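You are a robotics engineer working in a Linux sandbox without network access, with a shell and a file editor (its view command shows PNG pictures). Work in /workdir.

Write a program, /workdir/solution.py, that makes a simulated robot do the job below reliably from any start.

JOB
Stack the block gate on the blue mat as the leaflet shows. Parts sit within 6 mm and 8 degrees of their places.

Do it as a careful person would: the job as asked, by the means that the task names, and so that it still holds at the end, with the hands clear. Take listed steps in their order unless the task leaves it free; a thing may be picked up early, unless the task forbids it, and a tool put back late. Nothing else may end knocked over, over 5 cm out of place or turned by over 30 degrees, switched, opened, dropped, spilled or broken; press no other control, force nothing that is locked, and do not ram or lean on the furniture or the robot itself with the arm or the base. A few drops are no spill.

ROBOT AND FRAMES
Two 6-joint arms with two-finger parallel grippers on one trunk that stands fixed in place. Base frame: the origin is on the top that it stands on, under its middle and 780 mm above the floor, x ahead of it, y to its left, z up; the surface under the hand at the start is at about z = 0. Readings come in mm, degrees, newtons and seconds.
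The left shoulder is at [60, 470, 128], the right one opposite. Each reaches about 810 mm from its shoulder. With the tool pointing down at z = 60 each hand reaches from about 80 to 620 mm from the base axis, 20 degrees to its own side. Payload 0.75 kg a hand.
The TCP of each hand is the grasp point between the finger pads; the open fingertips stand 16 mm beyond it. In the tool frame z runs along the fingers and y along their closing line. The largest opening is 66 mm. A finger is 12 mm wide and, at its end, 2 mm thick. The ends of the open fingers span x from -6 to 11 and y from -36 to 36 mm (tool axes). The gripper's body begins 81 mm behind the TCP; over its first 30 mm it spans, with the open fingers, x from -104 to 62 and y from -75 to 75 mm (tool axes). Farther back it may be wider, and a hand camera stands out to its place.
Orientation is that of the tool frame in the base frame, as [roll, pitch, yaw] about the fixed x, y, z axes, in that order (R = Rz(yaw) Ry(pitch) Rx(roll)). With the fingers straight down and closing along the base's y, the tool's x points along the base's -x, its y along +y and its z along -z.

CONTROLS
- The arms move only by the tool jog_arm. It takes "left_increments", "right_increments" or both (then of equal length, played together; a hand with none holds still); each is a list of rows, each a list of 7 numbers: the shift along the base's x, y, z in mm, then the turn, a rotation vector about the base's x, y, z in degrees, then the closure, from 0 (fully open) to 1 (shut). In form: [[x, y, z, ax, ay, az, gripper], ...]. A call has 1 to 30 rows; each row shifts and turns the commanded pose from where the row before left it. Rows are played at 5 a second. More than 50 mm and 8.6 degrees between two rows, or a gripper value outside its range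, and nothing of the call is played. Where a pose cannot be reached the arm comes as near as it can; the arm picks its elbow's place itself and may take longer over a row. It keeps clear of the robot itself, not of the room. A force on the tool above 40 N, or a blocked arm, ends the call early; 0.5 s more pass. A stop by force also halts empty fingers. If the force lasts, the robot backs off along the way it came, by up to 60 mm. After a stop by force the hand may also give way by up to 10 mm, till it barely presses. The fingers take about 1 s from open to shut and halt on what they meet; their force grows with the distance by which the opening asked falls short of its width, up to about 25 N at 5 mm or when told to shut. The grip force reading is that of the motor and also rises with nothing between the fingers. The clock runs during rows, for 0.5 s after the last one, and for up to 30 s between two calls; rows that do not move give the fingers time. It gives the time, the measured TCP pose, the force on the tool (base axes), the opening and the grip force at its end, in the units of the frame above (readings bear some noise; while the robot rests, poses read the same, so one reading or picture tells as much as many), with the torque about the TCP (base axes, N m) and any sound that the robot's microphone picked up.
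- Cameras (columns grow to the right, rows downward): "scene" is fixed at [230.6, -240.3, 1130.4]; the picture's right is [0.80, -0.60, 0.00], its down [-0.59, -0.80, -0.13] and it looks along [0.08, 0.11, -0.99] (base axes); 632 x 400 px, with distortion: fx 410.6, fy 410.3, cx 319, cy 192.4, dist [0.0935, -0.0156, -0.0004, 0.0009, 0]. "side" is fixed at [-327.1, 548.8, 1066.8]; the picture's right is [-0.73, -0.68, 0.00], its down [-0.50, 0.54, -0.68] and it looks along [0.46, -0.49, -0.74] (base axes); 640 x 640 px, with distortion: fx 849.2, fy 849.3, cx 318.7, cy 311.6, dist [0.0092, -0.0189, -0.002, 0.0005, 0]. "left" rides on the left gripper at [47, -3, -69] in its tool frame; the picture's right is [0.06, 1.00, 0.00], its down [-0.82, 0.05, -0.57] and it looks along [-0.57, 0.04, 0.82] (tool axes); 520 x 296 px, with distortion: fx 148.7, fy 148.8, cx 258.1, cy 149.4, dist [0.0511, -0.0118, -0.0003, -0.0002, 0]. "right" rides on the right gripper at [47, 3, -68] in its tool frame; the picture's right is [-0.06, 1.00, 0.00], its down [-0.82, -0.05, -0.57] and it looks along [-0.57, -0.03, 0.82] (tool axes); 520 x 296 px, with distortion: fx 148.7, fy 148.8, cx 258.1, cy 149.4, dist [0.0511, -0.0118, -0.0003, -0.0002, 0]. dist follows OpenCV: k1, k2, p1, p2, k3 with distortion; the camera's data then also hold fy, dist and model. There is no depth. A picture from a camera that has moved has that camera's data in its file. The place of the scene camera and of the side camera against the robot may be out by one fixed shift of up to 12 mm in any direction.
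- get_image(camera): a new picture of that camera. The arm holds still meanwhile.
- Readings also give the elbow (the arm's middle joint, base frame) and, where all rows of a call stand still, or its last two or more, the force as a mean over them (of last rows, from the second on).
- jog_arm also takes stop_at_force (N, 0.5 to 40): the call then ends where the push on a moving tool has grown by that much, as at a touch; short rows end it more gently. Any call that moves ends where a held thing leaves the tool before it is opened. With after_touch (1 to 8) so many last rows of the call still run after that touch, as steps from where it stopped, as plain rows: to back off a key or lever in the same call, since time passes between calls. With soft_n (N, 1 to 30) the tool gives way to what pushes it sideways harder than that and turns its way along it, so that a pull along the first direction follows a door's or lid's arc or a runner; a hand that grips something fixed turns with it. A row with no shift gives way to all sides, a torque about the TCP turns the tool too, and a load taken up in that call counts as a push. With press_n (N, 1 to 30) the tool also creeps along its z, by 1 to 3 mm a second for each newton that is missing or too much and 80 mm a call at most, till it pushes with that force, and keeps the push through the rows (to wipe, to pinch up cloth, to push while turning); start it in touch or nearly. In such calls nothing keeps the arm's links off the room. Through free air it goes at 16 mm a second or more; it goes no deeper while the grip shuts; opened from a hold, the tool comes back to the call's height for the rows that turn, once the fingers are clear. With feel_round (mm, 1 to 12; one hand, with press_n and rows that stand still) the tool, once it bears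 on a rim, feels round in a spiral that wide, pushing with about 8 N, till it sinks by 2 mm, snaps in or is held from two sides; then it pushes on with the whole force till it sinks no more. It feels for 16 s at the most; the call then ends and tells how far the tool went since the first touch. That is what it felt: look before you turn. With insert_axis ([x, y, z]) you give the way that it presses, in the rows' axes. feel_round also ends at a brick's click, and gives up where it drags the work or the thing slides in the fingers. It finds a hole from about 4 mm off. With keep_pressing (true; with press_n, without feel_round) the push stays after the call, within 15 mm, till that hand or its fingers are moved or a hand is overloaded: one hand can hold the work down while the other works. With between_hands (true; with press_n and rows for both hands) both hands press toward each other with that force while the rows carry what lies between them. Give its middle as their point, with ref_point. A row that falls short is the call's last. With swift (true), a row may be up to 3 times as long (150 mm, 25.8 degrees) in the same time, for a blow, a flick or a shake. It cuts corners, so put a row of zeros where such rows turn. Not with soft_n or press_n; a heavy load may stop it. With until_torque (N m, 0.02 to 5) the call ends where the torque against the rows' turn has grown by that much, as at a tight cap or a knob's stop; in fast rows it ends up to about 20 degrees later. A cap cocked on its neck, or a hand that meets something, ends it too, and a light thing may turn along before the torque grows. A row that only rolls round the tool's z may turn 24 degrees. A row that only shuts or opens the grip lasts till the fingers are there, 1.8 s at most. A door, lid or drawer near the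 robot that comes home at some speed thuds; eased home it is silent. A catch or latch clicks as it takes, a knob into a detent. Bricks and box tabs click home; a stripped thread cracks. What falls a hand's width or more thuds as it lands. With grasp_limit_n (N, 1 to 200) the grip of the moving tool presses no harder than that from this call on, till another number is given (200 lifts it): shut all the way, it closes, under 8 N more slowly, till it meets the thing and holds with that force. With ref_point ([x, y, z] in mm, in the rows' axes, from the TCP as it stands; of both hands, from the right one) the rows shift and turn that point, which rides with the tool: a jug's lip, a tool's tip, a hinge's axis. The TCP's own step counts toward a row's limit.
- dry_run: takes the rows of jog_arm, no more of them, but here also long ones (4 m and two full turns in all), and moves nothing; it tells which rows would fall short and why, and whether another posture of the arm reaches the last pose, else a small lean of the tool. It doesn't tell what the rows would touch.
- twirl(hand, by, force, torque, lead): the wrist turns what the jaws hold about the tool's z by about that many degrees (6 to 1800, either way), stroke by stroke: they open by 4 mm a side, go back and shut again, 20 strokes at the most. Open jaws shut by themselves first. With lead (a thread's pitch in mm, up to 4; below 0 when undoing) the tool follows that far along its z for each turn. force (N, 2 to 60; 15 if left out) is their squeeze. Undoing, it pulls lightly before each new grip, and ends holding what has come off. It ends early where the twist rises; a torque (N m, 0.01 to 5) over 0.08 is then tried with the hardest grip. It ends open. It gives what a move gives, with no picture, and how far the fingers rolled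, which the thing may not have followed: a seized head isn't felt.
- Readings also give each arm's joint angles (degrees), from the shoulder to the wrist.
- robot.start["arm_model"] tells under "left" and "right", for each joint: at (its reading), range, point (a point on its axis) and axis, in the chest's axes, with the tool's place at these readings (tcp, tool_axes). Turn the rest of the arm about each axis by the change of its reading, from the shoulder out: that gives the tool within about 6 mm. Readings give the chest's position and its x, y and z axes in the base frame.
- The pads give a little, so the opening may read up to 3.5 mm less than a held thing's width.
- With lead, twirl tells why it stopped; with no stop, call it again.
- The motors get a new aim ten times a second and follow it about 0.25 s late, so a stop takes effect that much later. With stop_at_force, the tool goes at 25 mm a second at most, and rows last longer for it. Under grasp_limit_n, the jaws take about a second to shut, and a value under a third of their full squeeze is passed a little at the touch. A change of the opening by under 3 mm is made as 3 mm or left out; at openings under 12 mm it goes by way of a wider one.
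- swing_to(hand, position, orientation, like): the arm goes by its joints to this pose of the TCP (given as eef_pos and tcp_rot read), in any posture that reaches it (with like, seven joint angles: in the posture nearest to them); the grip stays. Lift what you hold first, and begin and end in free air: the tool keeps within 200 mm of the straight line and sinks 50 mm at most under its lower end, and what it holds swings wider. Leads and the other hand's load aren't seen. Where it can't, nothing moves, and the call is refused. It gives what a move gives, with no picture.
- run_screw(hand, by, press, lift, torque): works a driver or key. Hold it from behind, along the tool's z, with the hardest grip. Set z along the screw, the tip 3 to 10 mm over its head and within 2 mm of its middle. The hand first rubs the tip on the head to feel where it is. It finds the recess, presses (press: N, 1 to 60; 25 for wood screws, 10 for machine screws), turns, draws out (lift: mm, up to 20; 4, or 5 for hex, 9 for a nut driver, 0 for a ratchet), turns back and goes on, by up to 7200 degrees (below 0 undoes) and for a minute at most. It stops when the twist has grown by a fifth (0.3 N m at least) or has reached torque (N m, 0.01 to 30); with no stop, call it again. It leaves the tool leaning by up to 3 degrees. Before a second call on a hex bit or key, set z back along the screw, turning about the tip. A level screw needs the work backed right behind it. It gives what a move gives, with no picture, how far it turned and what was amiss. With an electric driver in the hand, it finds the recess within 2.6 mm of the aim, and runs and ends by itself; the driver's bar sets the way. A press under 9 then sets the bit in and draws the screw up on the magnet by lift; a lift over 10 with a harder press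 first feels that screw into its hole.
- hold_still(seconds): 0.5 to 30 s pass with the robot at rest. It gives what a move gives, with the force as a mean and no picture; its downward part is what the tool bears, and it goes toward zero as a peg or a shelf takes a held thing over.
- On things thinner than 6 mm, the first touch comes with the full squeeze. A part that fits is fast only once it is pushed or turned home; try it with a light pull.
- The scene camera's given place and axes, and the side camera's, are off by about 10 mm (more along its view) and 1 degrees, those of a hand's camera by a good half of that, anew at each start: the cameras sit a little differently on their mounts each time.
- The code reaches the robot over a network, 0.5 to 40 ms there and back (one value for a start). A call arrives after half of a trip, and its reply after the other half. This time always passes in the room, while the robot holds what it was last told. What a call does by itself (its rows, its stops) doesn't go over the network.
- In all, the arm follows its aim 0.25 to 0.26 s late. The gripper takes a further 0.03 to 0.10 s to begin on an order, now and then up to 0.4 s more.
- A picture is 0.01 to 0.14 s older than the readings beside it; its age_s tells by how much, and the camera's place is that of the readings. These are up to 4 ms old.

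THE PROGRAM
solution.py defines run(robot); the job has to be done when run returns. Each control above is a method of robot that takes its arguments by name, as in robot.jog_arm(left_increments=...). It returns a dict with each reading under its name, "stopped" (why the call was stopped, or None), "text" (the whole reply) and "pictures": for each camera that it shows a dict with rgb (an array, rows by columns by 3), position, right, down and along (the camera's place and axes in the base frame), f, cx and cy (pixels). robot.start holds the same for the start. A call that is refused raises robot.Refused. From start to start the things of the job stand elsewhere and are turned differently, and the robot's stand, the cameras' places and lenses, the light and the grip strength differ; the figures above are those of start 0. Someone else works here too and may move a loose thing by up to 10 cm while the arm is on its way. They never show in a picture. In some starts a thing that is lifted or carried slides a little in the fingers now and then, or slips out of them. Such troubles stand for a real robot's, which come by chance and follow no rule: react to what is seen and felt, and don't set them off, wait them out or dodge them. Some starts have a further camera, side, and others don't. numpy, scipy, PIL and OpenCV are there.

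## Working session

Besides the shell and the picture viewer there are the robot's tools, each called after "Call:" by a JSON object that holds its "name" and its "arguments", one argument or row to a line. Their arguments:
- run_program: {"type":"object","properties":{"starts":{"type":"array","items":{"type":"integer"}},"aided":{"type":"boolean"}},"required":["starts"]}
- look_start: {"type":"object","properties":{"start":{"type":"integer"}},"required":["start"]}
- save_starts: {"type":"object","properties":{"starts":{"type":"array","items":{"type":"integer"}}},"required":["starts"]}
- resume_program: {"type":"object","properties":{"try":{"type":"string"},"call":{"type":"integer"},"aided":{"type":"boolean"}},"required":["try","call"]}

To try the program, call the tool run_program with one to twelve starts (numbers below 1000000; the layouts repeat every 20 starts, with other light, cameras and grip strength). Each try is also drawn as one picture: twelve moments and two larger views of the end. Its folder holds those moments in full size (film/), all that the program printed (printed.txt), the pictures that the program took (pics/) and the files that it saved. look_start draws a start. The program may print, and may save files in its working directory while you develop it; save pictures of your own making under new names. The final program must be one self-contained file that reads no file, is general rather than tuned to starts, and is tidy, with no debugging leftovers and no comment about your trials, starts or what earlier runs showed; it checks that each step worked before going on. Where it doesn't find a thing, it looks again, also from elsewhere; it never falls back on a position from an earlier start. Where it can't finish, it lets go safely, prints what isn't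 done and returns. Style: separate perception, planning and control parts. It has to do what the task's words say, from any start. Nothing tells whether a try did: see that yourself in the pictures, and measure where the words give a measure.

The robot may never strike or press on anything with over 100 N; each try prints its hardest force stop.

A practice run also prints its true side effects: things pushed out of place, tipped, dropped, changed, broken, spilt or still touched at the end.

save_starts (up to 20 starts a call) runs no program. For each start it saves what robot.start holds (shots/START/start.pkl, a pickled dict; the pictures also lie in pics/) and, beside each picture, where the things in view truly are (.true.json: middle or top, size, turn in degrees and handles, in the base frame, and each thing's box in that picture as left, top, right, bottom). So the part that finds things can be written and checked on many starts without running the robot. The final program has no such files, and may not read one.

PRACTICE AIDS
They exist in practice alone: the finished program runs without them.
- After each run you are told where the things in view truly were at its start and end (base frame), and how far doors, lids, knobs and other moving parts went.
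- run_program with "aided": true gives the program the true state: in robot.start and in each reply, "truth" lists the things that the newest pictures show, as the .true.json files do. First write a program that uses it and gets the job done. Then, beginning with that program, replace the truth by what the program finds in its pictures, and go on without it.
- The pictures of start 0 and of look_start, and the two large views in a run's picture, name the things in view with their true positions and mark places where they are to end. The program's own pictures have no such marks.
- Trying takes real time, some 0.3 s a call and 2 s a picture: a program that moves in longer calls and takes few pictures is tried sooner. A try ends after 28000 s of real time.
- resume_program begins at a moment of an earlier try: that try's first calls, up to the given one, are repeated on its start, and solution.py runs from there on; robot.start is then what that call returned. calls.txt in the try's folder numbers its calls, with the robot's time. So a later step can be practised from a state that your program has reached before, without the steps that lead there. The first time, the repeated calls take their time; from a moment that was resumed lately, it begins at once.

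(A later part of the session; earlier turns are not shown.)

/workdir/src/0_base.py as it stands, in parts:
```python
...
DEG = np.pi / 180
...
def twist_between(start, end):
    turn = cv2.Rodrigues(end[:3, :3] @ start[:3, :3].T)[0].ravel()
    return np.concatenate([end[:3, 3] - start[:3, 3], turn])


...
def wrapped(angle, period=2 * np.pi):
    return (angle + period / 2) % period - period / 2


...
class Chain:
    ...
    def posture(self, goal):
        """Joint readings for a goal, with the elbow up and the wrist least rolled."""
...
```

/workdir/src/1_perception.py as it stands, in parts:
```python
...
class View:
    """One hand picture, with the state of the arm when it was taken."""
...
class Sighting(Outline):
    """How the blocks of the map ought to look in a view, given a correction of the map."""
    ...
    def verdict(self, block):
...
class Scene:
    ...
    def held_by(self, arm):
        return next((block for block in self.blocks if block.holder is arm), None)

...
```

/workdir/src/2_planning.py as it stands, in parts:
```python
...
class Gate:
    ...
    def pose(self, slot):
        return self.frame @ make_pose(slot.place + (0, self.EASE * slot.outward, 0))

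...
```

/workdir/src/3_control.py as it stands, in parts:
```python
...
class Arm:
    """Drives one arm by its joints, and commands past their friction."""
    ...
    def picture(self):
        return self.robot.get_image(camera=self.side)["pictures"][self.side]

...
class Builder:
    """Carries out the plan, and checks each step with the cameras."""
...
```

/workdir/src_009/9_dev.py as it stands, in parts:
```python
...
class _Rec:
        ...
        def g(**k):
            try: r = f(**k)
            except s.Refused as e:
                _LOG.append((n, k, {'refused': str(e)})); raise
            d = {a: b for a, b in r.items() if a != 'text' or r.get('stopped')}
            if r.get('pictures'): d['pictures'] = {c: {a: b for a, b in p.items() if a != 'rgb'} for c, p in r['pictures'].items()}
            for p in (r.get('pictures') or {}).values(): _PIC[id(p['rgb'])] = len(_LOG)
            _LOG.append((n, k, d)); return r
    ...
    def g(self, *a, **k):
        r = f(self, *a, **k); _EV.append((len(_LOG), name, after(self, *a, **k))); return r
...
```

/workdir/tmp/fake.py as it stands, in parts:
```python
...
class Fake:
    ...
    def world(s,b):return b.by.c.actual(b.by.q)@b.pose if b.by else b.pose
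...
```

```bash
cd /workdir; export OMP_NUM_THREADS=1 OPENBLAS_NUM_THREADS=1; cat tmp/o1; cat > tmp/x_h.py <<'E'
_l=Builder.look
def look(s,arm):
    _l(s,arm);b=s.scene.held_by(arm);f=s.robot
    if b:
        t=next(x for x in f.b if x.by);tw=twist_between(t.pose,b.pose);S=Sighting(s.scene,View(arm.picture(),arm,arm.joints,arm.opening),np.zeros(len(s.scene.covariance)));V=S.verdict(b)
        if b.colour=='red':print(f.n,b.colour,'est',b.pose[:3,3],'true',t.pose[:3,3],'rot',wrapped(tw[3:],np.pi/2)/DEG,'merit %.2f'%V.merit,'world',(arm.pose()@b.pose)[:3,3],f.world(t)[:3,3]);IM.append(f.last[:,130:390,::-1]);cv2.imwrite('tmp/a.png',np.hstack(IM[:6]))
IM=[]
Builder.look=look
E
X="$(cat tmp/x_h.py)" python3 tmp/fake.py "" 12 2>&1 | head -9; cat > tmp/x_4.py <<'E'
_m=Arm.move
def mv(s,*g,**k):
    q=s.joints
    try:_m(s,*g,**k)
    except Setback:
        print(s.side,q/DEG,'->',s.joints/DEG,'want',s.chain.posture(g[-1])/DEG,s.pose()[:3,3],g[-1][:3,3]);raise
Arm.move=mv
E
X="$(cat tmp/x_4.py)" python3 tmp/fake.py "" 4 2>&1 | head -4; python3 -c "
import pickle
for i in range(20):
    s=pickle.load(open(f'shots/{i}/start.pkl','rb'));print(i,s['left_eef_pos'],[round(x) for x in s['left_joint angles']],s['right_eef_pos'],[round(x) for x in s['right_joint angles']])" | head -8
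```

```text
The gate is stacked.
13 sim 338 calls 305 pics 108 wall 33 err 1.5 
220 red est [ 2.6 -0.   7.6] true [2.8 0.  6.9] rot [0.2 0.3 0.2] merit 1.00 world [ 352.4 -319.7   56.9] [ 351.1 -318.    57.1]
223 red est [ 2.5 -0.   7.6] true [2.8 0.  6.9] rot [0.3 0.2 0.2] merit 1.00 world [289.5 -61.4 127.5] [287.8 -60.2 127.2]
226 red est [ 2.5 -0.   7.7] true [2.8 0.  6.9] rot [0.3 0.2 0.2] merit 1.00 world [298.1  33.1 122.2] [296.1  34.1 121.6]
229 red est [ 2.5 -0.   7.7] true [2.8 0.  6.9] rot [0.3 0.1 0.2] merit 1.00 world [297.9  33.2 114.3] [295.8  34.2 113.5]
Trying again: touch
235 red est [ 2.5 -0.   7.7] true [2.8 0.  6.9] rot [0.4 0.2 0.2] merit 1.00 world [297.6  28.9 148.2] [295.5  29.9 147.5]
238 red est [ 2.5 -0.   7.7] true [2.8 0.  6.9] rot [0.4 0.2 0.2] merit 0.99 world [289.8 -60.8 126.1] [288.  -59.7 125.5]
241 red est [ 2.5 -0.   7.7] true [2.8 0.  6.9] rot [0.4 0.2 0.2] merit 1.00 world [298.2  32.7 121.7] [296.2  33.8 121.1]
244 red est [ 2.5 -0.   7.7] true [2.8 0.  6.9] rot [0.4 0.2 0.2] merit 1.00 world [298.3  32.8 113.8] [296.3  33.7 113.1]
right [ 63.7  59.1   6.8   0.1 121.8  63.6] -> [ 19.5  44.3   6.8  34.4 121.8   9.6] want [ 30.7 -18.9 110.5   0.   88.4  -0. ] [ 491.4 -216.2  314.7] [ 282.6 -338.5  223. ]
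Trying again: the hand did not get where it was sent
right [ 17.5  41.5   6.8  40.4 121.8  11.8] -> [ 19.8  44.3   6.8  33.7 121.8   9.3] want [ 30.7 -18.9 110.5   0.   88.4  -0. ] [ 491.1 -215.   313.8] [ 282.6 -338.5  223. ]
Trying again: the hand did not get where it was sent
0 [347.5, 349.4, 281.3] [23, -8, 0, 89, 0, 100, 23] [392.3, -615.3, 211.1] [-24, 2, 0, 91, 0, 89, -23]
1 [279.6, 216.7, 312.7] [49, -2, 0, 76, 0, 107, 49] [393.4, -611.6, 207.2] [-23, 2, 0, 92, 0, 88, -23]
2 [328.4, 258.5, 220.6] [38, -3, 0, 95, 0, 89, 38] [375.6, -649.8, 216.9] [-30, 2, 0, 90, 0, 90, -29]
3 [340.7, 242.2, 265.3] [39, 1, 0, 81, 0, 98, 39] [349.8, -48.7, 218.6] [56, 37, 0, 37, 0, 108, 55]
4 [326.7, 261.1, 270.8] [38, -3, 0, 85, 0, 98, 38] [289.3, -5.3, 220.5] [64, 40, 0, 31, 0, 110, 64]
5 [348.9, 230.3, 250.9] [40, 4, 0, 81, 0, 96, 40] [341.2, -87.5, 219.1] [54, 25, 0, 56, 0, 99, 53]
6 [297.9, 294.2, 313.1] [36, -10, 0, 84, 0, 106, 36] [348.4, -55.1, 218.7] [55, 34, 0, 41, 0, 106, 55]
7 [395.9, 308.4, 220.7] [26, 3, 0, 88, 0, 90, 26] [346.4, -68.7, 218.7] [54, 30, 0, 48, 0, 103, 54]
```

```bash
cd /workdir; ls; wc -l src/*; cat mk.sh; cat tmp/o1 | tail -30; ps aux | grep python | head
```

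```text
__pycache__
mk.sh
pics
runs
shots
solution.py
src
src_009
start0
tmp
  171 src/0_base.py
  704 src/1_perception.py
  381 src/2_planning.py
  460 src/3_control.py
   49 src/9_dev.py
 1765 total
#!/bin/sh
cd /workdir
if [ "$1" = final ]; then cat src/[0-3]_*.py > solution.py; else cat src/[0-3]_*.py src/9_dev.py $1 > solution.py; fi
python3 -m py_compile solution.py && wc -l solution.py
The gate is stacked.
13 sim 338 calls 305 pics 108 wall 33 err 1.5 
Trying again: touch
Trying again: touch
Trying again: touch
The gate is stacked.
11 sim 372 calls 339 pics 120 wall 36 err 1.5 btouch -5.5 at [321.7  26.6 106.9]; btouch -3.6 at [321.9  26.9 108.7]; btouch -4.1 at [321.5  26.7 108.2]
agent     4948  0.0  0.0   4320  2620 ?        S    02:24   0:00 grep python
```

```bash
cd /workdir; cat src/0_base.py src/2_planning.py
```

```text
"""Stack the block gate of the leaflet with two arms, guided by the hand cameras.

Perception fits box outlines to the hand pictures and keeps the blocks and the
arms' reading errors in one Kalman filter.  Planning picks the next block, the
grip and the route from that map.  Control drives the soft joints, and looks
again before and after every grasp and every release.

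Lengths are in mm, angles in radians, and poses are 4 x 4 matrices.
"""
import contextlib
import itertools
from dataclasses import dataclass, replace

import cv2
import numpy as np
from scipy.linalg import block_diag
from scipy.optimize import least_squares
from scipy.spatial.transform import Rotation

DEG = np.pi / 180

# Half sizes of the shapes as they rest on the mat.
CUBE, UPRIGHT, LYING = (15, 15, 15), (15, 15, 30), (15, 30, 15)

# The leaflet's steps: colour, shape, height of the middle, places along the row.
LEAFLET = (
    ("green", CUBE, 15, (0,)),
    ("purple", CUBE, 15, (46, -46)),
    ("green", CUBE, 15, (78, -78)),
    ("blue", UPRIGHT, 60, (46, 0, -46)),
    ("red", LYING, 105, (31, -31)),
    ("green", CUBE, 135, (0,)),
    ("purple", CUBE, 135, (46, -46)),
    ("green", CUBE, 165, (0,)),
)


# ================================================================== geometry

def rotation(vector):
    return cv2.Rodrigues(np.array(vector, float))[0]


def make_pose(position=(0, 0, 0), axes=np.eye(3)):
    pose = np.eye(4)
    pose[:3, :3], pose[:3, 3] = axes, position
    return pose


def level_pose(position, yaw):
    return make_pose(position, rotation((0, 0, yaw)))


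def nearest_rotation(matrix):
    left, _, right = np.linalg.svd(np.array(matrix, float))
    return left @ right


def transform(pose, points):
    return points @ pose[:3, :3].T + pose[:3, 3]


def nudged(pose, twist):
    """The pose shifted by twist[:3] and turned about its origin by twist[3:]."""
    return make_pose(pose[:3, 3] + twist[:3], rotation(twist[3:]) @ pose[:3, :3])


def shifted(pose, shift):
    return make_pose(pose[:3, 3] + shift, pose[:3, :3])


def raised(pose, rise):
    return shifted(pose, (0, 0, rise))


def twist_between(start, end):
    turn = cv2.Rodrigues(end[:3, :3] @ start[:3, :3].T)[0].ravel()
    return np.concatenate([end[:3, 3] - start[:3, 3], turn])


def yaw_of(pose):
    return np.arctan2(pose[1, 0], pose[0, 0])


def wrapped(angle, period=2 * np.pi):
    return (angle + period / 2) % period - period / 2


def length(vectors):
    return np.linalg.norm(vectors, axis=-1)


def lattice(*axes):
    return np.stack(np.meshgrid(*axes, indexing="ij"), -1).reshape(-1, len(axes))


class Chain:
    """Kinematics of one arm, with the errors that its readings may have."""

    MOVING = [0, 1, 3, 4, 5, 6]     # the entries of a joint reading that move
    ELBOW, ROLL = 2, 5
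    # Spread of the errors: joint offsets, sag, the stand's place, the hand's
    # seat, and a rest that drifts with the posture.
    DRIFT = np.repeat([0.8, 0.25 * DEG], 3)
    SPREAD = np.concatenate([np.repeat([1.0 * DEG, 2.2 * DEG, 0.8 * DEG, 3.0], 3),
                             np.repeat([1.0, 0.5 * DEG], 3), DRIFT])

    def __init__(self, start, side):
        model = start["arm_model"][side]
        chest = make_pose(start["chest position"], nearest_rotation(start["chest axes"]).T)
        axes = np.array(model["axis"])[self.MOVING] @ chest[:3, :3].T
        self.axes = axes / length(axes)[:, None]
        self.points = transform(chest, np.array(model["point"])[self.MOVING])
        self.zero = np.array(model["at"])[self.MOVING] * DEG
        self.tool = chest @ make_pose(model["tcp"], nearest_rotation(model["tool_axes"]).T)
        self.limits = np.array(model["range"])[self.MOVING].T * DEG + [[4 * DEG], [-4 * DEG]]
        self.limits[0, self.ELBOW] = 28 * DEG
        self.shoulder = self.points[1]
        self.errors = np.zeros(len(self.SPREAD))

    def nominal(self, joints):
        """The tool pose that these joint readings stand for, and its Jacobian."""
        moved, axes, points = np.eye(4), [], []
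        for axis, point, angle in zip(self.axes, self.points, joints - self.zero):
            axes.append(moved[:3, :3] @ axis)
            points.append(transform(moved, point))
            turn = rotation(axis * angle)
            moved = moved @ make_pose(point - turn @ point, turn)
        tool = moved @ self.tool
        return tool, np.vstack([np.cross(axes, tool[:3, 3] - points).T, np.transpose(axes)])

    def sensitivity(self, joints):
        """The nominal pose, and the twist that each error adds to it."""
        tool, jacobian = self.nominal(joints)
        sag = (jacobian * jacobian[2] / 400)[:, [1, 2, 4]]
        seat = np.kron(np.eye(2), tool[:3, :3])
        return tool, np.hstack([jacobian, sag, np.eye(6, 3), seat, np.eye(6)])

    def actual(self, joints):
        tool, sensitivity = self.sensitivity(joints)
        return nudged(tool, sensitivity @ self.errors)

    def solve(self, goal, joints):
        """Joint readings near the given ones that bring the hand to the goal, or nearest."""
        weight = np.repeat([1.0, 60.0], 3)
        joints = np.clip(joints, *self.limits)
        for _ in range(25):
            tool, sensitivity = self.sensitivity(joints)
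            miss = weight * twist_between(nudged(tool, sensitivity @ self.errors), goal)
            jacobian = sensitivity[:, :6] * weight[:, None]
            step = np.linalg.lstsq(jacobian, miss, rcond=1e-4)[0]
            free = np.clip(joints + 1e-3 * step, *self.limits) == joints + 1e-3 * step
            if not free.all():
                step = np.linalg.lstsq(jacobian * free, miss, rcond=1e-4)[0]
            size = np.abs(step).max()
            joints = np.clip(joints + step / max(1, size / 0.4), *self.limits)
            if size < 1e-4:
                break
        return joints

    def bearing(self, point):
        return np.arctan2(*(point[:2] - self.shoulder[:2])[::-1])

    def posture(self, goal):
        """Joint readings for a goal, with the elbow up and the wrist least rolled."""
        waist = self.bearing(goal[:3, 3])
        roll = wrapped(waist - np.arctan2(-goal[0, 1], goal[1, 1]))
        sense = np.sign(self.axes[0, 2])    # the two arms count their turns opposite ways
        return self.solve(goal, np.array([sense * waist, 20 * DEG, 90 * DEG, 0, 70 * DEG, sense * roll]))


# ================================================================== planning

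PINCH = np.array([3.0, 0, 8])       # the point of the tool frame that is put on a block
WIDE, NARROW, FULL = 52, 43, 66     # openings
HOVER = 75                          # height of the first look above a grip
CARRY_FLOOR = 80                    # the lowest point of a travelling hand or block
APPROACH_FLOOR = 38                 # the same on the last stretch, just over a cube
SITE = np.array([300.0, 10, 0])     # where both hands reach a gate well


def hand_pose(point, heading, lean):
    """Fingers down on the point, leaning towards the camera's side."""
    axes = rotation((0, 0, heading)) @ rotation((0, -lean, 0)) @ np.diag([-1.0, 1, -1])
    return make_pose(point - axes @ PINCH, axes)


def grip_on(pose, half, heading, lean, by_end):
    """The hand on a resting block: near the top of an upright one, else by middle or end."""
    point = pose[:3, 3] + (0, 0, 12 * (half == UPRIGHT))
    if by_end and half == LYING:
        point = point - 12 * np.array([np.cos(heading), np.sin(heading), 0])
    return hand_pose(point, heading, lean)


def squeezed(pose):
    """A block's pose in the tool frame once the fingers have centred and squared it."""
    axis = pose[:3, np.abs(pose[1, :3]).argmax()]
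    turn = np.cross(axis * np.sign(axis[1]), (0, 1, 0))
    return nudged(pose, np.concatenate([(0, -pose[1, 3], 0), turn]))


def box_points(half):
    return lattice(*[np.linspace(-size, size, 1 + size // 5) for size in half])


def hand_points(arm, opening):
    """Points on the fingers, their bases, the gripper's body and the camera."""
    finger = np.array([(x, opening / 2 + y, 16 - back)
                       for back in (0, 5, 10, 16, 23, 30, 38, 46, 54)
                       for x in np.linspace(-1.8 - 0.36 * back, 8.5 + 0.18 * back, 3)
                       for y in (0.1 * back, 2 + 0.5 * back)])
    bases = lattice(np.linspace(-28, 32, 5), np.linspace(-1, 1, 9) * (opening / 2 + 36), (-45, -63))
    body = lattice(np.linspace(-104, 62, 11), np.linspace(-75, 75, 10), (-81,))
    sides = lattice((-104, 62), np.linspace(-75, 75, 10), (-96, -111, -135))
    camera = arm.mount[:3, 3] + lattice((-12, 12), (-20, 0, 20), (-12, 12))
    return np.vstack([finger, finger * (1, -1, 1), bases, body, sides, camera])


def clearance(points, blocks):
    """The least distance from the points to the blocks, taken as standing on the mat."""
    least = np.inf
    for block in blocks:
        local = (points - block.middle) @ block.pose[:3, :3]
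        beyond = np.column_stack([np.abs(local[:, :2]), local[:, 2]]) - block.half
        least = min(least, (length(np.maximum(beyond, 0)) + np.minimum(beyond.max(1), 0)).min())
    return least


def strain(arm, hand):
    """A cost for the posture that a hand pose needs; infinite if there is no good one."""
    joints = arm.chain.posture(hand)
    _, _, elbow, forearm, pitch, roll = joints / DEG
    miss = twist_between(arm.chain.actual(joints), hand)
    radius = length((hand[:3, 3] - 100 * hand[:3, 2] - arm.chain.shoulder)[:2])
    if (length(miss[:3]) > 0.5 or length(miss[3:]) > 0.5 * DEG or radius < 145
            or not 36 < elbow < 160 or pitch < 15 or abs(forearm) > 100 or abs(roll) > 140):
        return np.inf
    return max(0, 62 - elbow) + 2 * max(0, elbow - 140) + max(0, 200 - radius) + 0.1 * abs(roll)


def risk(scene, arm, hand, opening, but):
    """A cost for what the hand might touch at a pose or on its way down there."""
    points = transform(hand, hand_points(arm, opening))
    room = clearance(points, scene.resting(but))
    if room < 0 or points[:, 2].min() < 1:
        return np.inf
    low = transform(hand, hand_points(arm, opening + 8))
    low = low[(low[:, 2] > 8) & (low[:, 2] < 66)]
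    return 0.8 * max(0, 11 - room) ** 2 + 2.0 * scene.unproven(low).sum()


def reach_cost(arm, hand, rise):
    return 0.5 * strain(arm, hand) + 0.5 * strain(arm, raised(hand, rise))


@dataclass(eq=False)
class Slot:
    colour: str
    half: tuple
    place: np.ndarray           # in the gate's frame, whose y runs along the row
    tries: int = 0
    accepted: bool = False      # it was filled when the newest move began

    def __str__(self):
        return f"the {self.colour} block {self.place[1]:.0f} mm along the row and {self.place[2]:.0f} mm up"

    @property
    def outward(self):
        """The way along the row away from a close neighbour; zero where there is none."""
        offset = self.place[1]
        return np.sign(offset) * (abs(offset) in (31, 78))


class Gate:
    """The leaflet's places, counted from the green cube that stands at the site."""

    EASE = 1.0                  # widens the leaflet's narrow gaps
    GOOD, PASSABLE = (3.0, 3.5 * DEG), (5.2, 7 * DEG)

    def __init__(self, scene):
        self.scene = scene
        self.slots = [Slot(colour, half, np.array([0.0, offset, height]))
                      for colour, half, height, offsets in LEAFLET for offset in offsets]
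        self.frame = make_pose(SITE)
        self.follow_anchor()

    def follow_anchor(self):
        """Before anything is built, the first cube may stand anywhere near the site."""
        begun = any(slot.tries for slot in self.slots)
        anchor = self.occupant(self.slots[0], (6, 8 * DEG) if begun else (65, 20 * DEG))
        if anchor:
            self.frame = level_pose(anchor.middle * (1, 1, 0), wrapped(yaw_of(anchor.pose), np.pi / 2))

    def pose(self, slot):
        return self.frame @ make_pose(slot.place + (0, self.EASE * slot.outward, 0))

    def occupant(self, slot, limits):
        place = transform(self.frame, slot.place)
        period = np.pi if slot.half == LYING else np.pi / 2
        for block in sorted(self.scene.resting(), key=lambda block: length(block.middle - place)):
            turn = wrapped(yaw_of(block.pose) - yaw_of(self.frame), period)
            if ((block.colour, block.half) == (slot.colour, slot.half)
                    and length(block.middle - place) < limits[0] and abs(turn) < limits[1]):
                return block
        return None

    def seated(self):
        """The slots that are filled, with their blocks; the newest must sit well."""
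        filled = {}
        for slot in self.slots:
            exacting = not slot.accepted and slot.tries < 3
            block = self.occupant(slot, self.GOOD if exacting else self.PASSABLE)
            if block:
                filled[slot] = block
        return filled

    def empty_slots(self):
        seated = self.seated()
        return [slot for slot in self.slots if slot not in seated]

    def next_slot(self):
        return next(iter(self.empty_slots()), None)

    def begin(self, slot):
        seated = self.seated()
        for other in self.slots:
            other.accepted = other in seated
        slot.tries += 1

    def spares(self):
        seated = list(self.seated().values())
        return [block for block in self.scene.resting(*seated) if block.colour != "other"]

    def in_the_way(self, slot):
        """The job's blocks that lie in the slot, above it or where the fingers must go."""
        pose, spares = self.pose(slot), self.spares()
        body = transform(pose, box_points(slot.half) * (1, 1, 0.9))
        fingers = transform(pose, lattice(np.linspace(-45, 45, 10), (-12, 0, 12), (slot.half[2] - 20,)))
        return [block for block in self.scene.resting() if block.colour != "other" and (
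            clearance(np.vstack([body, fingers]), [block]) < 1 if block in spares
            else block.foot > pose[2, 3] and clearance(body, [block]) < -3)]

    def lacking_colours(self):
        have = [block.colour for block in self.scene.blocks]
        need = [slot.colour for slot in self.slots]
        return {colour for colour in need if have.count(colour) < need.count(colour)}


@dataclass(eq=False)
class Move:
    cost: float
    arm: object
    block: Block
    grip: np.ndarray            # the hand, in the frame of the block as it lies now
    opening: float
    risk: float
    goal: np.ndarray
    half: tuple                 # the block's shape at the goal
    in_hand: np.ndarray         # the goal's frame as the hand will hold it
    slot: Slot = None


def plan_transfer(scene, blocks, goals, half, failed_grips):
    """The cheapest arm, block, grip and goal, or None."""
    moves = []
    for arm, block in itertools.product(scene.arms, blocks):
        uprighting = block.half != half
        for pick_lean in (40, 46) if uprighting else (0, 10, 20, 30, 42):
            grips = grip_options(scene, arm, block, pick_lean * DEG, uprighting, failed_grips)
            pick = min(grips, key=lambda option: option[0])
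            if pick[0] == np.inf:
                continue
            put = min(put_options(scene, arm, block, goals, half, (pick_lean - 90 * uprighting) * DEG),
                      key=lambda option: option[0])
            _, grip, opening, danger = pick
            _, goal, hand = put
            cost = (pick[0] + put[0] + 0.4 * pick_lean + 0.05 * length(goal[:3, 3] - block.middle)
                    - 0.2 * np.sign(arm.chain.shoulder[1]) * goal[1, 3])
            moves.append(Move(cost, arm, block, np.linalg.inv(block.pose) @ grip, opening, danger,
                              goal, half, np.linalg.inv(hand) @ goal))
    return min((move for move in moves if move.cost < np.inf), key=lambda move: move.cost, default=None)


def grip_options(scene, arm, block, lean, by_end, failed_grips):
    yield (np.inf,)
    if length(block.middle[:2] - arm.chain.shoulder[:2]) > 720:
        return
    for quarter in (1, 3) if block.half == LYING else range(4):
        heading = yaw_of(block.pose) + quarter * np.pi / 2
        grip = grip_on(block.pose, block.half, heading, lean, by_end)
        failures = sum(length(twist_between(grip, failed) * np.repeat([1, 100], 3)) < 14
                       for failed in failed_grips)
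        cost = reach_cost(arm, grip, 50) + 40 * failures
        if cost < np.inf and failures < 3:
            for opening in (WIDE, NARROW):
                danger = risk(scene, arm, grip, opening, block)
                yield cost + danger + (WIDE - opening), grip, opening, danger


def put_options(scene, arm, block, goals, half, lean):
    for goal, turn in itertools.product(goals, (-np.pi / 2, np.pi / 2)):
        hand = grip_on(goal, half, yaw_of(goal) + turn, lean, False)
        cost = reach_cost(arm, hand, 45)
        if cost < np.inf:
            cost += risk(scene, arm, hand, NARROW, block)
        yield cost, goal, hand


def free_goals(scene, gate, near, half, but):
    """Poses on the clearest stretches of bare mat near a point, away from the gate."""
    disc = np.array([(radius * np.cos(angle), radius * np.sin(angle), 6)
                     for radius in (0, 25, 45) for angle in np.arange(0, 360, 45) * DEG])
    rated = []
    for spot in lattice(np.arange(170, 520, 30.0), np.arange(-440, 360, 30.0), (0,)):
        from_shoulders = min(length((spot - arm.chain.shoulder)[:2]) for arm in scene.arms)
        if abs(spot[1] - gate.frame[1, 3]) > 160 and length(spot - near) < 420 and from_shoulders > 230:
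            room = clearance(spot + disc, scene.resting(but))
            if room > 0:
                rated.append((length(spot - near) - 4 * min(room, 40)
                              + 30 * scene.unproven(spot + disc).sum(), tuple(spot)))
    return [level_pose(np.add(spot, (0, 0, half[2])), yaw * DEG)
            for _, spot in sorted(rated)[:4] for yaw in (0, 45, 90, 135)]


def plan_aside(scene, gate, block, failed_grips):
    """A move onto bare mat; a fallen pillar is stood up if there is room for that."""
    for half in dict.fromkeys([UPRIGHT if block.colour == "blue" else block.half, block.half]):
        goals = free_goals(scene, gate, block.middle, half, block)
        move = goals and plan_transfer(scene, [block], goals, half, failed_grips)
        if move:
            return move
    return None


def plan_for_slot(scene, gate, slot, failed_grips):
    """The move that fills the slot, or else one that prepares for it; None if there is none."""
    blockers = gate.in_the_way(slot)
    spares = [block for block in gate.spares() if block.colour == slot.colour]
    ready = [block for block in spares if block.half == slot.half and not scene.is_loaded(block)
             and all(blocker is block for blocker in blockers)]
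    move = plan_transfer(scene, ready, [gate.pose(slot)], slot.half, failed_grips)
    if move:
        move.slot = slot
        return move
    crowd = [other for other in gate.spares()
             if any(length(other.middle - block.middle) < 70 for block in spares)]
    fallen = [block for block in spares if block.half != slot.half]
    for block in sorted(blockers or fallen + crowd, key=lambda block: -block.top):
        move = not scene.is_loaded(block) and plan_aside(scene, gate, block, failed_grips)
        if move:
            return move
    return None


def holding_cost(scene, arm, block, goal):
    """The cost of setting the held block down at the goal, as it sits in the hand."""
    hand = goal @ np.linalg.inv(block.pose)
    return reach_cost(arm, hand, 45) + risk(scene, arm, hand, NARROW, block)


def can_fill(scene, gate, slot, block):
    """Is the slot the next one, and free and in reach for this held block?"""
    return (slot is gate.next_slot() and (block.colour, block.half) == (slot.colour, slot.half)
            and not gate.in_the_way(slot) and holding_cost(scene, block.holder, block, gate.pose(slot)) < np.inf)


def plan_put_down(scene, gate, arm, block):
    """A goal on bare mat for the block in the hand, as it sits there now; or None."""
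    options = []
    for goal in free_goals(scene, gate, arm.pose()[:3, 3] * (1, 1, 0), block.half, block):
        for turned in (goal, nudged(goal, (0, 0, 0, 0, 0, np.pi))):
            options.append((holding_cost(scene, arm, block, turned), turned))
    cost, goal = min(options, key=lambda option: option[0], default=(np.inf, None))
    return goal if cost < np.inf else None


def moving_points(scene, arm, opening):
    """Points on the hand and on what it holds, in the tool frame."""
    points, block = hand_points(arm, opening), scene.held_by(arm)
    return np.vstack([points, transform(block.pose, box_points(block.half))]) if block else points


def sweep(points, start, end):
    """The points all along a straight move."""
    way = twist_between(start, end)
    steps = 2 + int((length(way[:3]) + 60 * length(way[3:])) / 15)
    return np.vstack([transform(nudged(start, share * way), points) for share in np.linspace(0, 1, steps)])


def passing_rise(scene, points, start, end):
    """How far a level move must be raised to pass over the blocks."""
    swept = sweep(points, start, end)
    return next(rise for rise in itertools.count(max(16, APPROACH_FLOOR - swept[:, 2].min()), 6)
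                if clearance(swept + (0, 0, rise), scene.resting()) > 13)


def plan_route(scene, arm, goal, opening):
    """Up, across and down to the goal, as low as is safe."""
    points, start = moving_points(scene, arm, opening), arm.pose()
    for floor in range(CARRY_FLOOR, 240, 20):
        ends = [raised(end, max(0, floor - transform(end, points)[:, 2].min())) for end in (start, goal)]
        if clearance(sweep(points, *ends), scene.resting()) > 12:
            break
    return ends + [goal]


def plan_viewpoint(scene, arms, spot, distance):
    """An arm and a hand pose that look down on a spot of the table, or None."""
    options = []
    for arm, lean in itertools.product(arms, np.array([0, 12, 24, 36]) * DEG):
        hand = hand_pose(np.array([*spot[:2], 15.0]), arm.chain.bearing(spot), lean)
        hand = shifted(hand, -distance * hand[:3, 2])
        while clearance(transform(hand, hand_points(arm, FULL)), scene.resting()) < 25:
            hand = shifted(hand, -10 * hand[:3, 2])
        options.append((strain(arm, hand) + 0.5 * lean / DEG
                        + 0.1 * length(spot[:2] - arm.chain.shoulder[:2]), arm, hand))
    cost, arm, hand = min(options, key=lambda option: option[0])
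    return (arm, hand) if cost < np.inf else None



def plan_search(scene, gate, turn):
    """Spots to look at and from how far: clues first, then outwards from the last loss."""
    centre = (SITE if scene.last_loss is None else scene.last_loss)[:2]
    ring = [centre + 90 * rotation((0, 0, turn + angle))[:2, 0] for angle in np.arange(0, 360, 90) * DEG]
    grid = lattice(np.arange(160, 700, 125.0), np.arange(-540, 460, 140.0)) - 35 * (turn % 2)
    wide = [centre, *ring, *sorted(grid, key=lambda spot: length(spot - centre))]
    visited = []
    while wide and gate.lacking_colours():
        clues = [(merit, clue.middle[:2]) for merit, clue in scene.clues
                 if clue.colour in gate.lacking_colours() and merit > 0.7
                 and not any(map(clue.overlaps, scene.resting()))
                 and all(length(clue.middle[:2] - spot) > 25 for spot in visited)]
        if clues and len(visited) < 8:
            visited.append(max(clues, key=lambda clue: clue[0])[1])
            yield visited[-1], 115
        else:
            yield wide.pop(0), 175


def plan_inspection(gate, arm):
    """A hand pose that looks at the gate's face from that arm's side, or None."""
    point = transform(gate.frame, np.array([-55, 45 * np.sign(arm.chain.shoulder[1]), 235]))
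    hand = hand_pose(point, yaw_of(gate.frame) + arm.chain.bearing(point) / 3, 25 * DEG)
    return hand if strain(arm, hand) < np.inf else None


def rest_pose(arm):
    point = np.array([280, 340 * np.sign(arm.chain.shoulder[1]), 215])
    return hand_pose(point, arm.chain.bearing(point), 0)
```

```bash
cd /workdir; cat src/3_control.py
```

```text
# =================================================================== control

class Setback(Exception):
    """A step went otherwise than planned; the builder looks again and replans."""


class Arm:
    """Drives one arm by its joints, and commands past their friction."""

    TOUCH = 20                                  # N, at which a careful move stops

    def __init__(self, robot, side):
        self.robot, self.side = robot, side
        self.chain = Chain(robot.start, side)
        self.mount = make_pose((47, 0, -69))    # until the fingers have shown better
        self.closure = 0.0
        self.aim = None                         # the commanded pose, where it is known
        self.direction = np.zeros(6)            # each joint's last way, from -1 to 1
        self.trim = np.zeros((2, 6))            # the learnt part of the lag, by direction
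        self._read(robot.start)

    def pose(self):
        return self.chain.actual(self.joints)

    def is_gripping(self):
        return self.closure > 0.9 and 24 < self.opening < 34

    def picture(self):
        return self.robot.get_image(camera=self.side)["pictures"][self.side]

    def move(self, *goals, pace=36.0, careful=False, learn=True):
        """Take the hand through the goals in straight lines, at pace mm a row."""
        start, joints, legs = self.joints, self.joints, []
        for goal in goals:
            way = twist_between(self.chain.actual(joints), goal)
            if goal is goals[-1] or length(way[:3]) > 2:
                legs.append([self._row(step) for step in self._line(joints, goal, pace)])
                joints = legs[-1][-1][0]
        self._play([[row for _, parts in leg for row in parts] for leg in legs] + [[self._still()]],
                   **({"stop_at_force": self.TOUCH} if careful else {}))
        moved = (np.abs(self.direction) == 1) & (np.abs(joints - start) > 0.08 * DEG)
        if length(self.pose()[:3, 3] - self.chain.actual(joints)[:3, 3]) > 20:
            self.aim = None
            raise Setback("the hand did not get where it was sent")
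        if learn:
            miss = np.clip(joints - self.joints, -0.6 * DEG, 0.6 * DEG)
            self.trim[(self.direction > 0).astype(int), np.arange(6)] += 0.15 * miss * moved

    def can_sink(self, depth):
        """Does the robot's own model let the hand go straight down that far?"""
        rows = [[0, 0, -depth / 3, 0, 0, 0, self.closure]] * 3
        return "fall short" not in self.robot.dry_run(**{self.side + "_increments": rows})["text"]

    def set_opening(self, opening):
        """Open or shut the fingers, and wait until they have stopped."""
        self.closure = float(1 - opening / FULL)
        for _ in range(3):
            self._play([[self._still()]])
            if self.opening > opening - 3 if opening else self.opening < 34:
                return

    def take_over(self, rise):
        """Lift the hand and restate its command, which is unknown at first and after a stop."""
        inward = (self.chain.shoulder - self.pose()[:3, 3])[:2] * 0.001 * max(0, rise - 45)
        steps = 1 + int(rise / 20)
        self._read(self.robot.jog_arm(**{self.side + "_increments": [
            [*(inward / steps).tolist(), float(rise / steps), 0, 0, 0, self.closure]] * steps}))
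        aim = self.chain.nominal(self.joints + self._lag(self.joints, np.zeros(6)))[0]
        angles = Rotation.from_matrix(aim[:3, :3]).as_euler("xyz", degrees=True)
        reply = self.robot.swing_to(hand=self.side, position=aim[:3, 3].tolist(),
                                    orientation=angles.tolist(), like=self.reading)
        self._read(reply)
        self.aim, self.direction = aim, np.zeros(6)

    def _line(self, joints, goal, pace):
        """Joint readings along a straight line that starts and ends gently."""
        start = self.chain.actual(joints)
        way = twist_between(start, goal)
        far = length(way[3:]) > 20 * DEG or length(way[:3]) > 120
        end = self.chain.posture(goal) if far else self.chain.solve(goal, joints)
        rows = max(length(way[:3]) / pace, length(way[3:]) / (6.5 * DEG),
                   np.abs(end - joints).max() / (9 * DEG))
        count = int(np.ceil(rows + min(1.5, 2 * rows)))
        index = np.arange(max(count, 1))
        speeds = np.minimum(1, np.minimum(0.45 + 0.55 * index, 0.3 + 0.4 * index[::-1]))
        for share in np.cumsum(speeds)[:-1] / speeds.sum():
            between = joints + share * (end - joints)
            axes = self.chain.actual(between)[:3, :3] if far else nudged(start, share * way)[:3, :3]
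            yield self.chain.solve(make_pose(start[:3, 3] + share * way[:3], axes), between)
        yield end

    def _lag(self, joints, direction):
        """How far the command must lead each joint that last moved this way."""
        lever = length(self.chain.nominal(joints)[0][:2, 3] - self.chain.shoulder[:2])
        back = np.array([-0.15, min(-0.4, 0.14 - 0.0043 * lever), -0.82, -0.05, -0.22, -0.11])
        forth = np.array([0.12, 0.18 - 0.001 * lever, -0.05, 0.1, 0.13, 0.09])
        back, forth = np.array([back, forth]) * DEG + self.trim
        return back + (forth - back) * (direction + 1) / 2

    def _row(self, joints):
        """The rows that take the command on to these joint readings."""
        self.direction = np.clip(self.direction + (joints - self.planned) / (0.04 * DEG), -1, 1)
        aim = self.chain.nominal(joints + self._lag(joints, self.direction))[0]
        step = twist_between(self.aim, aim) / np.repeat([1, DEG], 3)
        parts = 1 + int(max(length(step[:3]) / 49, length(step[3:]) / 8.4))
        self.aim, self.planned = aim, joints
        return joints, [[*(step / parts).tolist(), self.closure]] * parts

    def _still(self):
        return [0, 0, 0, 0, 0, 0, self.closure]

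    def _play(self, legs, **options):
        """Send the legs in as few calls as possible, breaking between legs if need be."""
        calls = [[]]
        for leg in legs:
            if len(calls[-1]) + len(leg) > 30:
                calls.append([])
            calls[-1] += leg
        for rows in calls:
            for first in range(0, len(rows), 30):
                reply = self.robot.jog_arm(**{self.side + "_increments": rows[first:first + 30]}, **options)
                self._read(reply)
                if reply["stopped"]:
                    self.aim = None
                    raise Setback(reply["stopped"])

    def _read(self, reply):
        """Take the joints from a reply, refined by its finer reading of the tool."""
        self.reading = list(reply[self.side + "_joint angles"])
        joints = np.array(self.reading)[Chain.MOVING] * DEG
        axes = Rotation.from_euler("xyz", reply[self.side + "_tcp_rot"], degrees=True).as_matrix()
        tool, jacobian = self.chain.nominal(joints)
        weight = np.repeat([1 / 0.15, 1 / (0.05 * DEG)], 3)
        miss = weight * twist_between(tool, make_pose(reply[self.side + "_eef_pos"], axes))
        rows = jacobian * weight[:, None]
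        self.joints = self.planned = joints + np.linalg.solve(
            rows.T @ rows + np.eye(6) / (0.04 * DEG) ** 2, rows.T @ miss)
        self.opening = reply[self.side + "_grip_width"]
        self.is_pressing = reply[self.side + "_contact_force"][2] > 14


class Builder:
    """Carries out the plan, and checks each step with the cameras."""

    # Spots of the mat that each hand looks at first.
    SURVEY = {"left": ((210, 310), (330, 290), (340, 200), (220, 200), (290, 100), (300, 10)),
              "right": ((300, -10), (430, -120), (540, -150), (560, -270), (420, -240), (440, -380),
                        (280, -400), (280, -270), (290, -160))}
    MOST_STEPS, MOST_IDLE_STEPS = 90, 16

    def __init__(self, robot):
        self.robot = robot
        self.arms = [Arm(robot, side) for side in ("left", "right")]
        self.scene = Scene(self.arms)
        self.gate = None
        self.unsurveyed = list(self.arms)
        self.failed_grips = []
        self.rounds = itertools.count()     # varies the viewpoints when it looks again
        self.tried = set()                  # the remedies used since the last move

    # ------------------------------------------------------------- the job

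    def build(self):
        """Take steps until the gate has passed an inspection, or nothing helps."""
        idle = 0
        for _ in range(self.MOST_STEPS):
            seated = len(self.gate.seated()) if self.gate else 0
            try:
                if not (self.advance() if self.gate else self.survey()):
                    return
            except (Setback, self.robot.Refused) as setback:
                print("Trying again:", setback)
            idle = 0 if self.gate and len(self.gate.seated()) > seated else idle + 1
            if idle > self.MOST_IDLE_STEPS:
                return

    def advance(self):
        """Take the most urgent step, and tell whether there was one."""
        self.recover()
        for arm in self.arms:
            if self.scene.held_by(arm):
                self.dispose(arm)
                return True
        slot = self.gate.next_slot()
        if self.gate.lacking_colours() and self.once(self.search):
            return True
        if (not slot or slot.accepted) and self.once(self.inspect):
            return True
        if not slot:
            return False
        move = plan_for_slot(self.scene, self.gate, slot, self.failed_grips)
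        if not move:
            return self.once(self.inspect) or self.once(self.review)
        self.tried &= {self.search} if self.gate.lacking_colours() else set()
        self.pick(move)
        self.place(move.arm, move.goal, move.slot)
        return True

    def once(self, remedy):
        """Use the remedy unless it has been used since the last move; tell if so."""
        if remedy in self.tried:
            return False
        remedy()
        self.tried.add(remedy)
        return True

    def finish(self):
        """Leave the hands empty and clear of the gate, and say what is not done."""
        for step, arm in itertools.product((self.put_down, self.let_go, self.park), self.arms):
            try:
                self.recover()
                if self.scene.held_by(arm) or step == self.park:
                    step(arm)
            except (Setback, self.robot.Refused) as trouble:
                print("While clearing the hands:", trouble)
        if not self.gate:
            print("Not done: the mat could not be surveyed, and nothing is stacked.")
        elif self.gate.empty_slots():
            print("Not done:", ", ".join(map(str, self.gate.empty_slots())))
        else:
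            print("The gate is stacked.")

    # ------------------------------------------------------------- looking

    def survey(self):
        """Look over the mat with each hand, which also shows how its camera sits."""
        distance = 175 + 15 * (next(self.rounds) % 3)
        for arm in self.arms:
            if arm.aim is None:
                arm.take_over(max(20, 230 - arm.pose()[2, 3]))
            arm.move(rest_pose(arm))
        while self.unsurveyed:
            arm, shots = self.unsurveyed[0], []
            for spot in self.SURVEY[arm.side]:
                viewpoint = plan_viewpoint(self.scene, [arm], np.array(spot, float), distance)
                if viewpoint:
                    self.travel(*viewpoint)
                    shots.append((arm.picture(), arm.joints))
            pictures = [picture for picture, _ in shots]
            given = np.linalg.inv(arm.chain.nominal(arm.joints)[0]) @ camera_pose(pictures[-1])
            mount = find_mount(pictures, given, arm.opening)
            if mount is None:
                raise Setback("the fingers cannot be made out in the pictures")
            arm.mount = mount
            for picture, joints in shots:
                self.scene.take_in(View(picture, arm, joints, arm.opening))
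            self.unsurveyed.remove(arm)
        self.gate = Gate(self.scene)
        return True

    def look(self, arm):
        self.check_hold(arm)
        self.scene.take_in(View(arm.picture(), arm, arm.joints, arm.opening))
        self.gate.follow_anchor()

    def look_at(self, spot, distance):
        viewpoint = plan_viewpoint(self.scene, self.arms, spot, distance)
        if viewpoint:
            self.travel(*viewpoint, FULL)
            self.look(viewpoint[0])

    def search(self):
        for spot, distance in plan_search(self.scene, self.gate, next(self.rounds)):
            self.look_at(spot, distance)

    def inspect(self):
        for arm in self.arms:
            hand = plan_inspection(self.gate, arm)
            if hand is not None:
                self.travel(arm, hand, FULL)
                self.look(arm)

    def review(self):
        """Look closely at every loose block, and allow a new search."""
        for block in self.gate.spares():
            self.look_at(block.middle[:2], 115)
        self.tried.discard(self.search)

    # -------------------------------------------------------------- moving

    def park(self, arm):
        if length(arm.pose()[:3, 3] - rest_pose(arm)[:3, 3]) > 30:
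            arm.move(*plan_route(self.scene, arm, rest_pose(arm), arm.opening))

    def travel(self, arm, goal, opening=None):
        """Go to the goal over everything, with the other arm out of the way."""
        for other in self.arms:
            if other is not arm:
                self.park(other)
        route = plan_route(self.scene, arm, goal, max(opening or 0, arm.opening))
        if opening and opening > arm.opening + 2 and route[0][2, 3] > arm.pose()[2, 3] + 10:
            arm.move(route.pop(0))
        if opening:
            arm.closure = float(1 - opening / FULL)
        if transform(goal, moving_points(self.scene, arm, arm.opening))[:, 2].min() > CARRY_FLOOR - 15:
            arm.move(*route)
        else:
            arm.move(*route[:-1])
            arm.move(goal, careful=True)

    def pick(self, move):
        """Look at the block twice on the way down, grasp it and lift it."""
        arm, block = move.arm, move.block
        planned = block.pose @ move.grip
        self.failed_grips.append(planned)       # until it has held
        self.travel(arm, raised(planned, HOVER), move.opening)
        if not arm.can_sink(HOVER + 3):
            self.failed_grips += [planned, planned]
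            raise Setback("the grip is out of reach")
        for rise in (36, 0):
            self.look(arm)
            grip = self.check_grip(move, planned)
            aside = grip[:3, 3] - arm.pose()[:3, 3]
            if length(aside[:2]) > 3:
                arm.move(raised(grip, -aside[2]), pace=20)
            arm.move(raised(grip, rise), pace=20, careful=True)
        if arm.is_pressing:
            raise Setback("the fingers came down on something")
        if length(arm.pose()[:3, 3] - grip[:3, 3]) > 2.5:
            arm.move(grip, learn=False)
        hand = arm.pose()
        arm.set_opening(0)
        if not arm.is_gripping():
            self.scene.doubt(block)
            raise Setback("the fingers did not close on the block")
        self.failed_grips.pop()
        if move.slot:
            self.gate.begin(move.slot)
        self.scene.note_grasp(arm, block, squeezed(np.linalg.inv(hand) @ grip @ move.in_hand), move.half)
        arm.move(raised(hand, 40), pace=20)
        self.look(arm)

    def check_grip(self, move, planned):
        """The grip as the newest picture has it, if it is still much as planned."""
        block = move.block
        if not block.in_sight or block not in self.scene.blocks:
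            self.scene.doubt(block)
            raise Setback("the block is not where it was")
        grip = block.pose @ move.grip
        change = twist_between(planned, grip)
        if length(change[:3]) > 15 or length(change[3:]) > 12 * DEG:
            raise Setback("the block has been moved")
        if risk(self.scene, move.arm, grip, move.opening, block) > move.risk + 25:
            raise Setback("something is in the way of the grip")
        return grip

    def place(self, arm, goal, slot=None):
        """Bring the held block in from the camera's side, lower it by sight and let go."""
        block = self.scene.held_by(arm)

        def target(shift):
            pose = self.gate.pose(slot) if slot else goal
            return shifted(pose @ np.linalg.inv(block.pose), shift)

        def check():
            self.look(arm)
            if not (can_fill(self.scene, self.gate, slot, block) if slot
                    else holding_cost(self.scene, arm, block, goal) < np.inf):
                raise Setback("the block can no longer be set down there")

        up = np.array([0, 0, 1.0])
        back = target(0)[:3, 0] * (1, 1, 0)
        back *= (90 if slot else 0) / length(back)
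        ease = self.gate.frame[:3, 1] * 4 * slot.outward if slot else 0 * up
        rise = passing_rise(self.scene, moving_points(self.scene, arm, 30), target(back), target(ease))
        self.travel(arm, target(back + (rise + 6) * up))
        check()
        if slot:
            rise = passing_rise(self.scene, moving_points(self.scene, arm, 30), target(back), target(ease))
            arm.move(target(ease + rise * up), pace=25)
            check()
        aside = (target(ease) - arm.pose())[:3, 3]
        if length(aside[:2]) > 2:
            arm.move(target(ease - aside[2] * up))
        arm.move(target(ease + 8 * up), pace=15, careful=True)
        check()
        for allowed in (1.0, 1.2, 1.4, 1.8, 2.4, np.inf):
            self.touch_down(arm, target(0))
            miss = twist_between(arm.pose() @ block.pose, target(0) @ block.pose)
            if max(length(miss[:2]), abs(miss[5]) / DEG) < allowed:
                break
        self.release(arm, round((target(0) @ block.pose)[2, 3]))

    def touch_down(self, arm, hand):
        """Line up just above the pose, and sink until the held block rests."""
        for gap in (5, 4):
            arm.move(raised(hand, gap))
            if length((arm.pose() - hand)[:2, 3]) < 1.2:
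                break
        self.check_hold(arm)
        arm.move(raised(hand, -1), careful=True, learn=False)
        gap = (arm.pose() - hand)[2, 3]
        if gap > 1 and not arm.is_pressing:
            arm.move(raised(hand, -1 - gap), careful=True, learn=False)

    def release(self, arm, height):
        """Open the fingers, back off upwards and see where the block has come to rest."""
        self.check_hold(arm)
        block, hand = self.scene.held_by(arm), arm.pose()
        roomy = risk(self.scene, arm, hand, WIDE, block) < 15
        pose = hand @ block.pose
        self.scene.note_release(block, level_pose((*pose[:2, 3], height), yaw_of(pose)))
        arm.set_opening(WIDE if roomy else NARROW)
        arm.move(raised(hand, 45), pace=15)
        self.look(arm)

    # ------------------------------------------------------------ setbacks

    def check_hold(self, arm):
        if self.scene.held_by(arm) and not arm.is_gripping():
            raise Setback("the block has slipped out of the fingers")

    def recover(self):
        """Open fingers that hold nothing, and bring both arms back to a known command."""
        for arm in self.arms:
            block = self.scene.held_by(arm)
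            lost = block and not arm.is_gripping()
            if lost:
                self.scene.note_loss(block)
                self.tried.clear()
            if not self.scene.held_by(arm) and arm.opening < NARROW - 3:
                arm.set_opening(NARROW)
            if arm.aim is None:
                arm.take_over(45)
            if lost:
                self.look(arm)

    def dispose(self, arm):
        """Set down a block that is still in the hand: in its slot if that can be, else aside."""
        self.look(arm)
        slot = self.gate.next_slot()
        if slot and slot.tries < 5 and can_fill(self.scene, self.gate, slot, self.scene.held_by(arm)):
            self.gate.begin(slot)
            self.place(arm, None, slot)
        else:
            self.put_down(arm)

    def put_down(self, arm):
        goal = plan_put_down(self.scene, self.gate, arm, self.scene.held_by(arm))
        if goal is None:
            self.let_go(arm)
        else:
            self.place(arm, goal)

    def let_go(self, arm):
        """Lower the held block away from the gate until it touches, and leave it there."""
        self.park(arm)
        block = self.scene.held_by(arm)
        lowest = transform(arm.pose(), moving_points(self.scene, arm, 30))[:, 2].min()
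        with contextlib.suppress(Setback):
            arm.move(raised(arm.pose(), -lowest), pace=12, careful=True, learn=False)
        self.scene.note_loss(block)
        arm.set_opening(NARROW)
        arm.take_over(CARRY_FLOOR)


def run(robot):
    builder = Builder(robot)
    builder.build()
    builder.finish()
```

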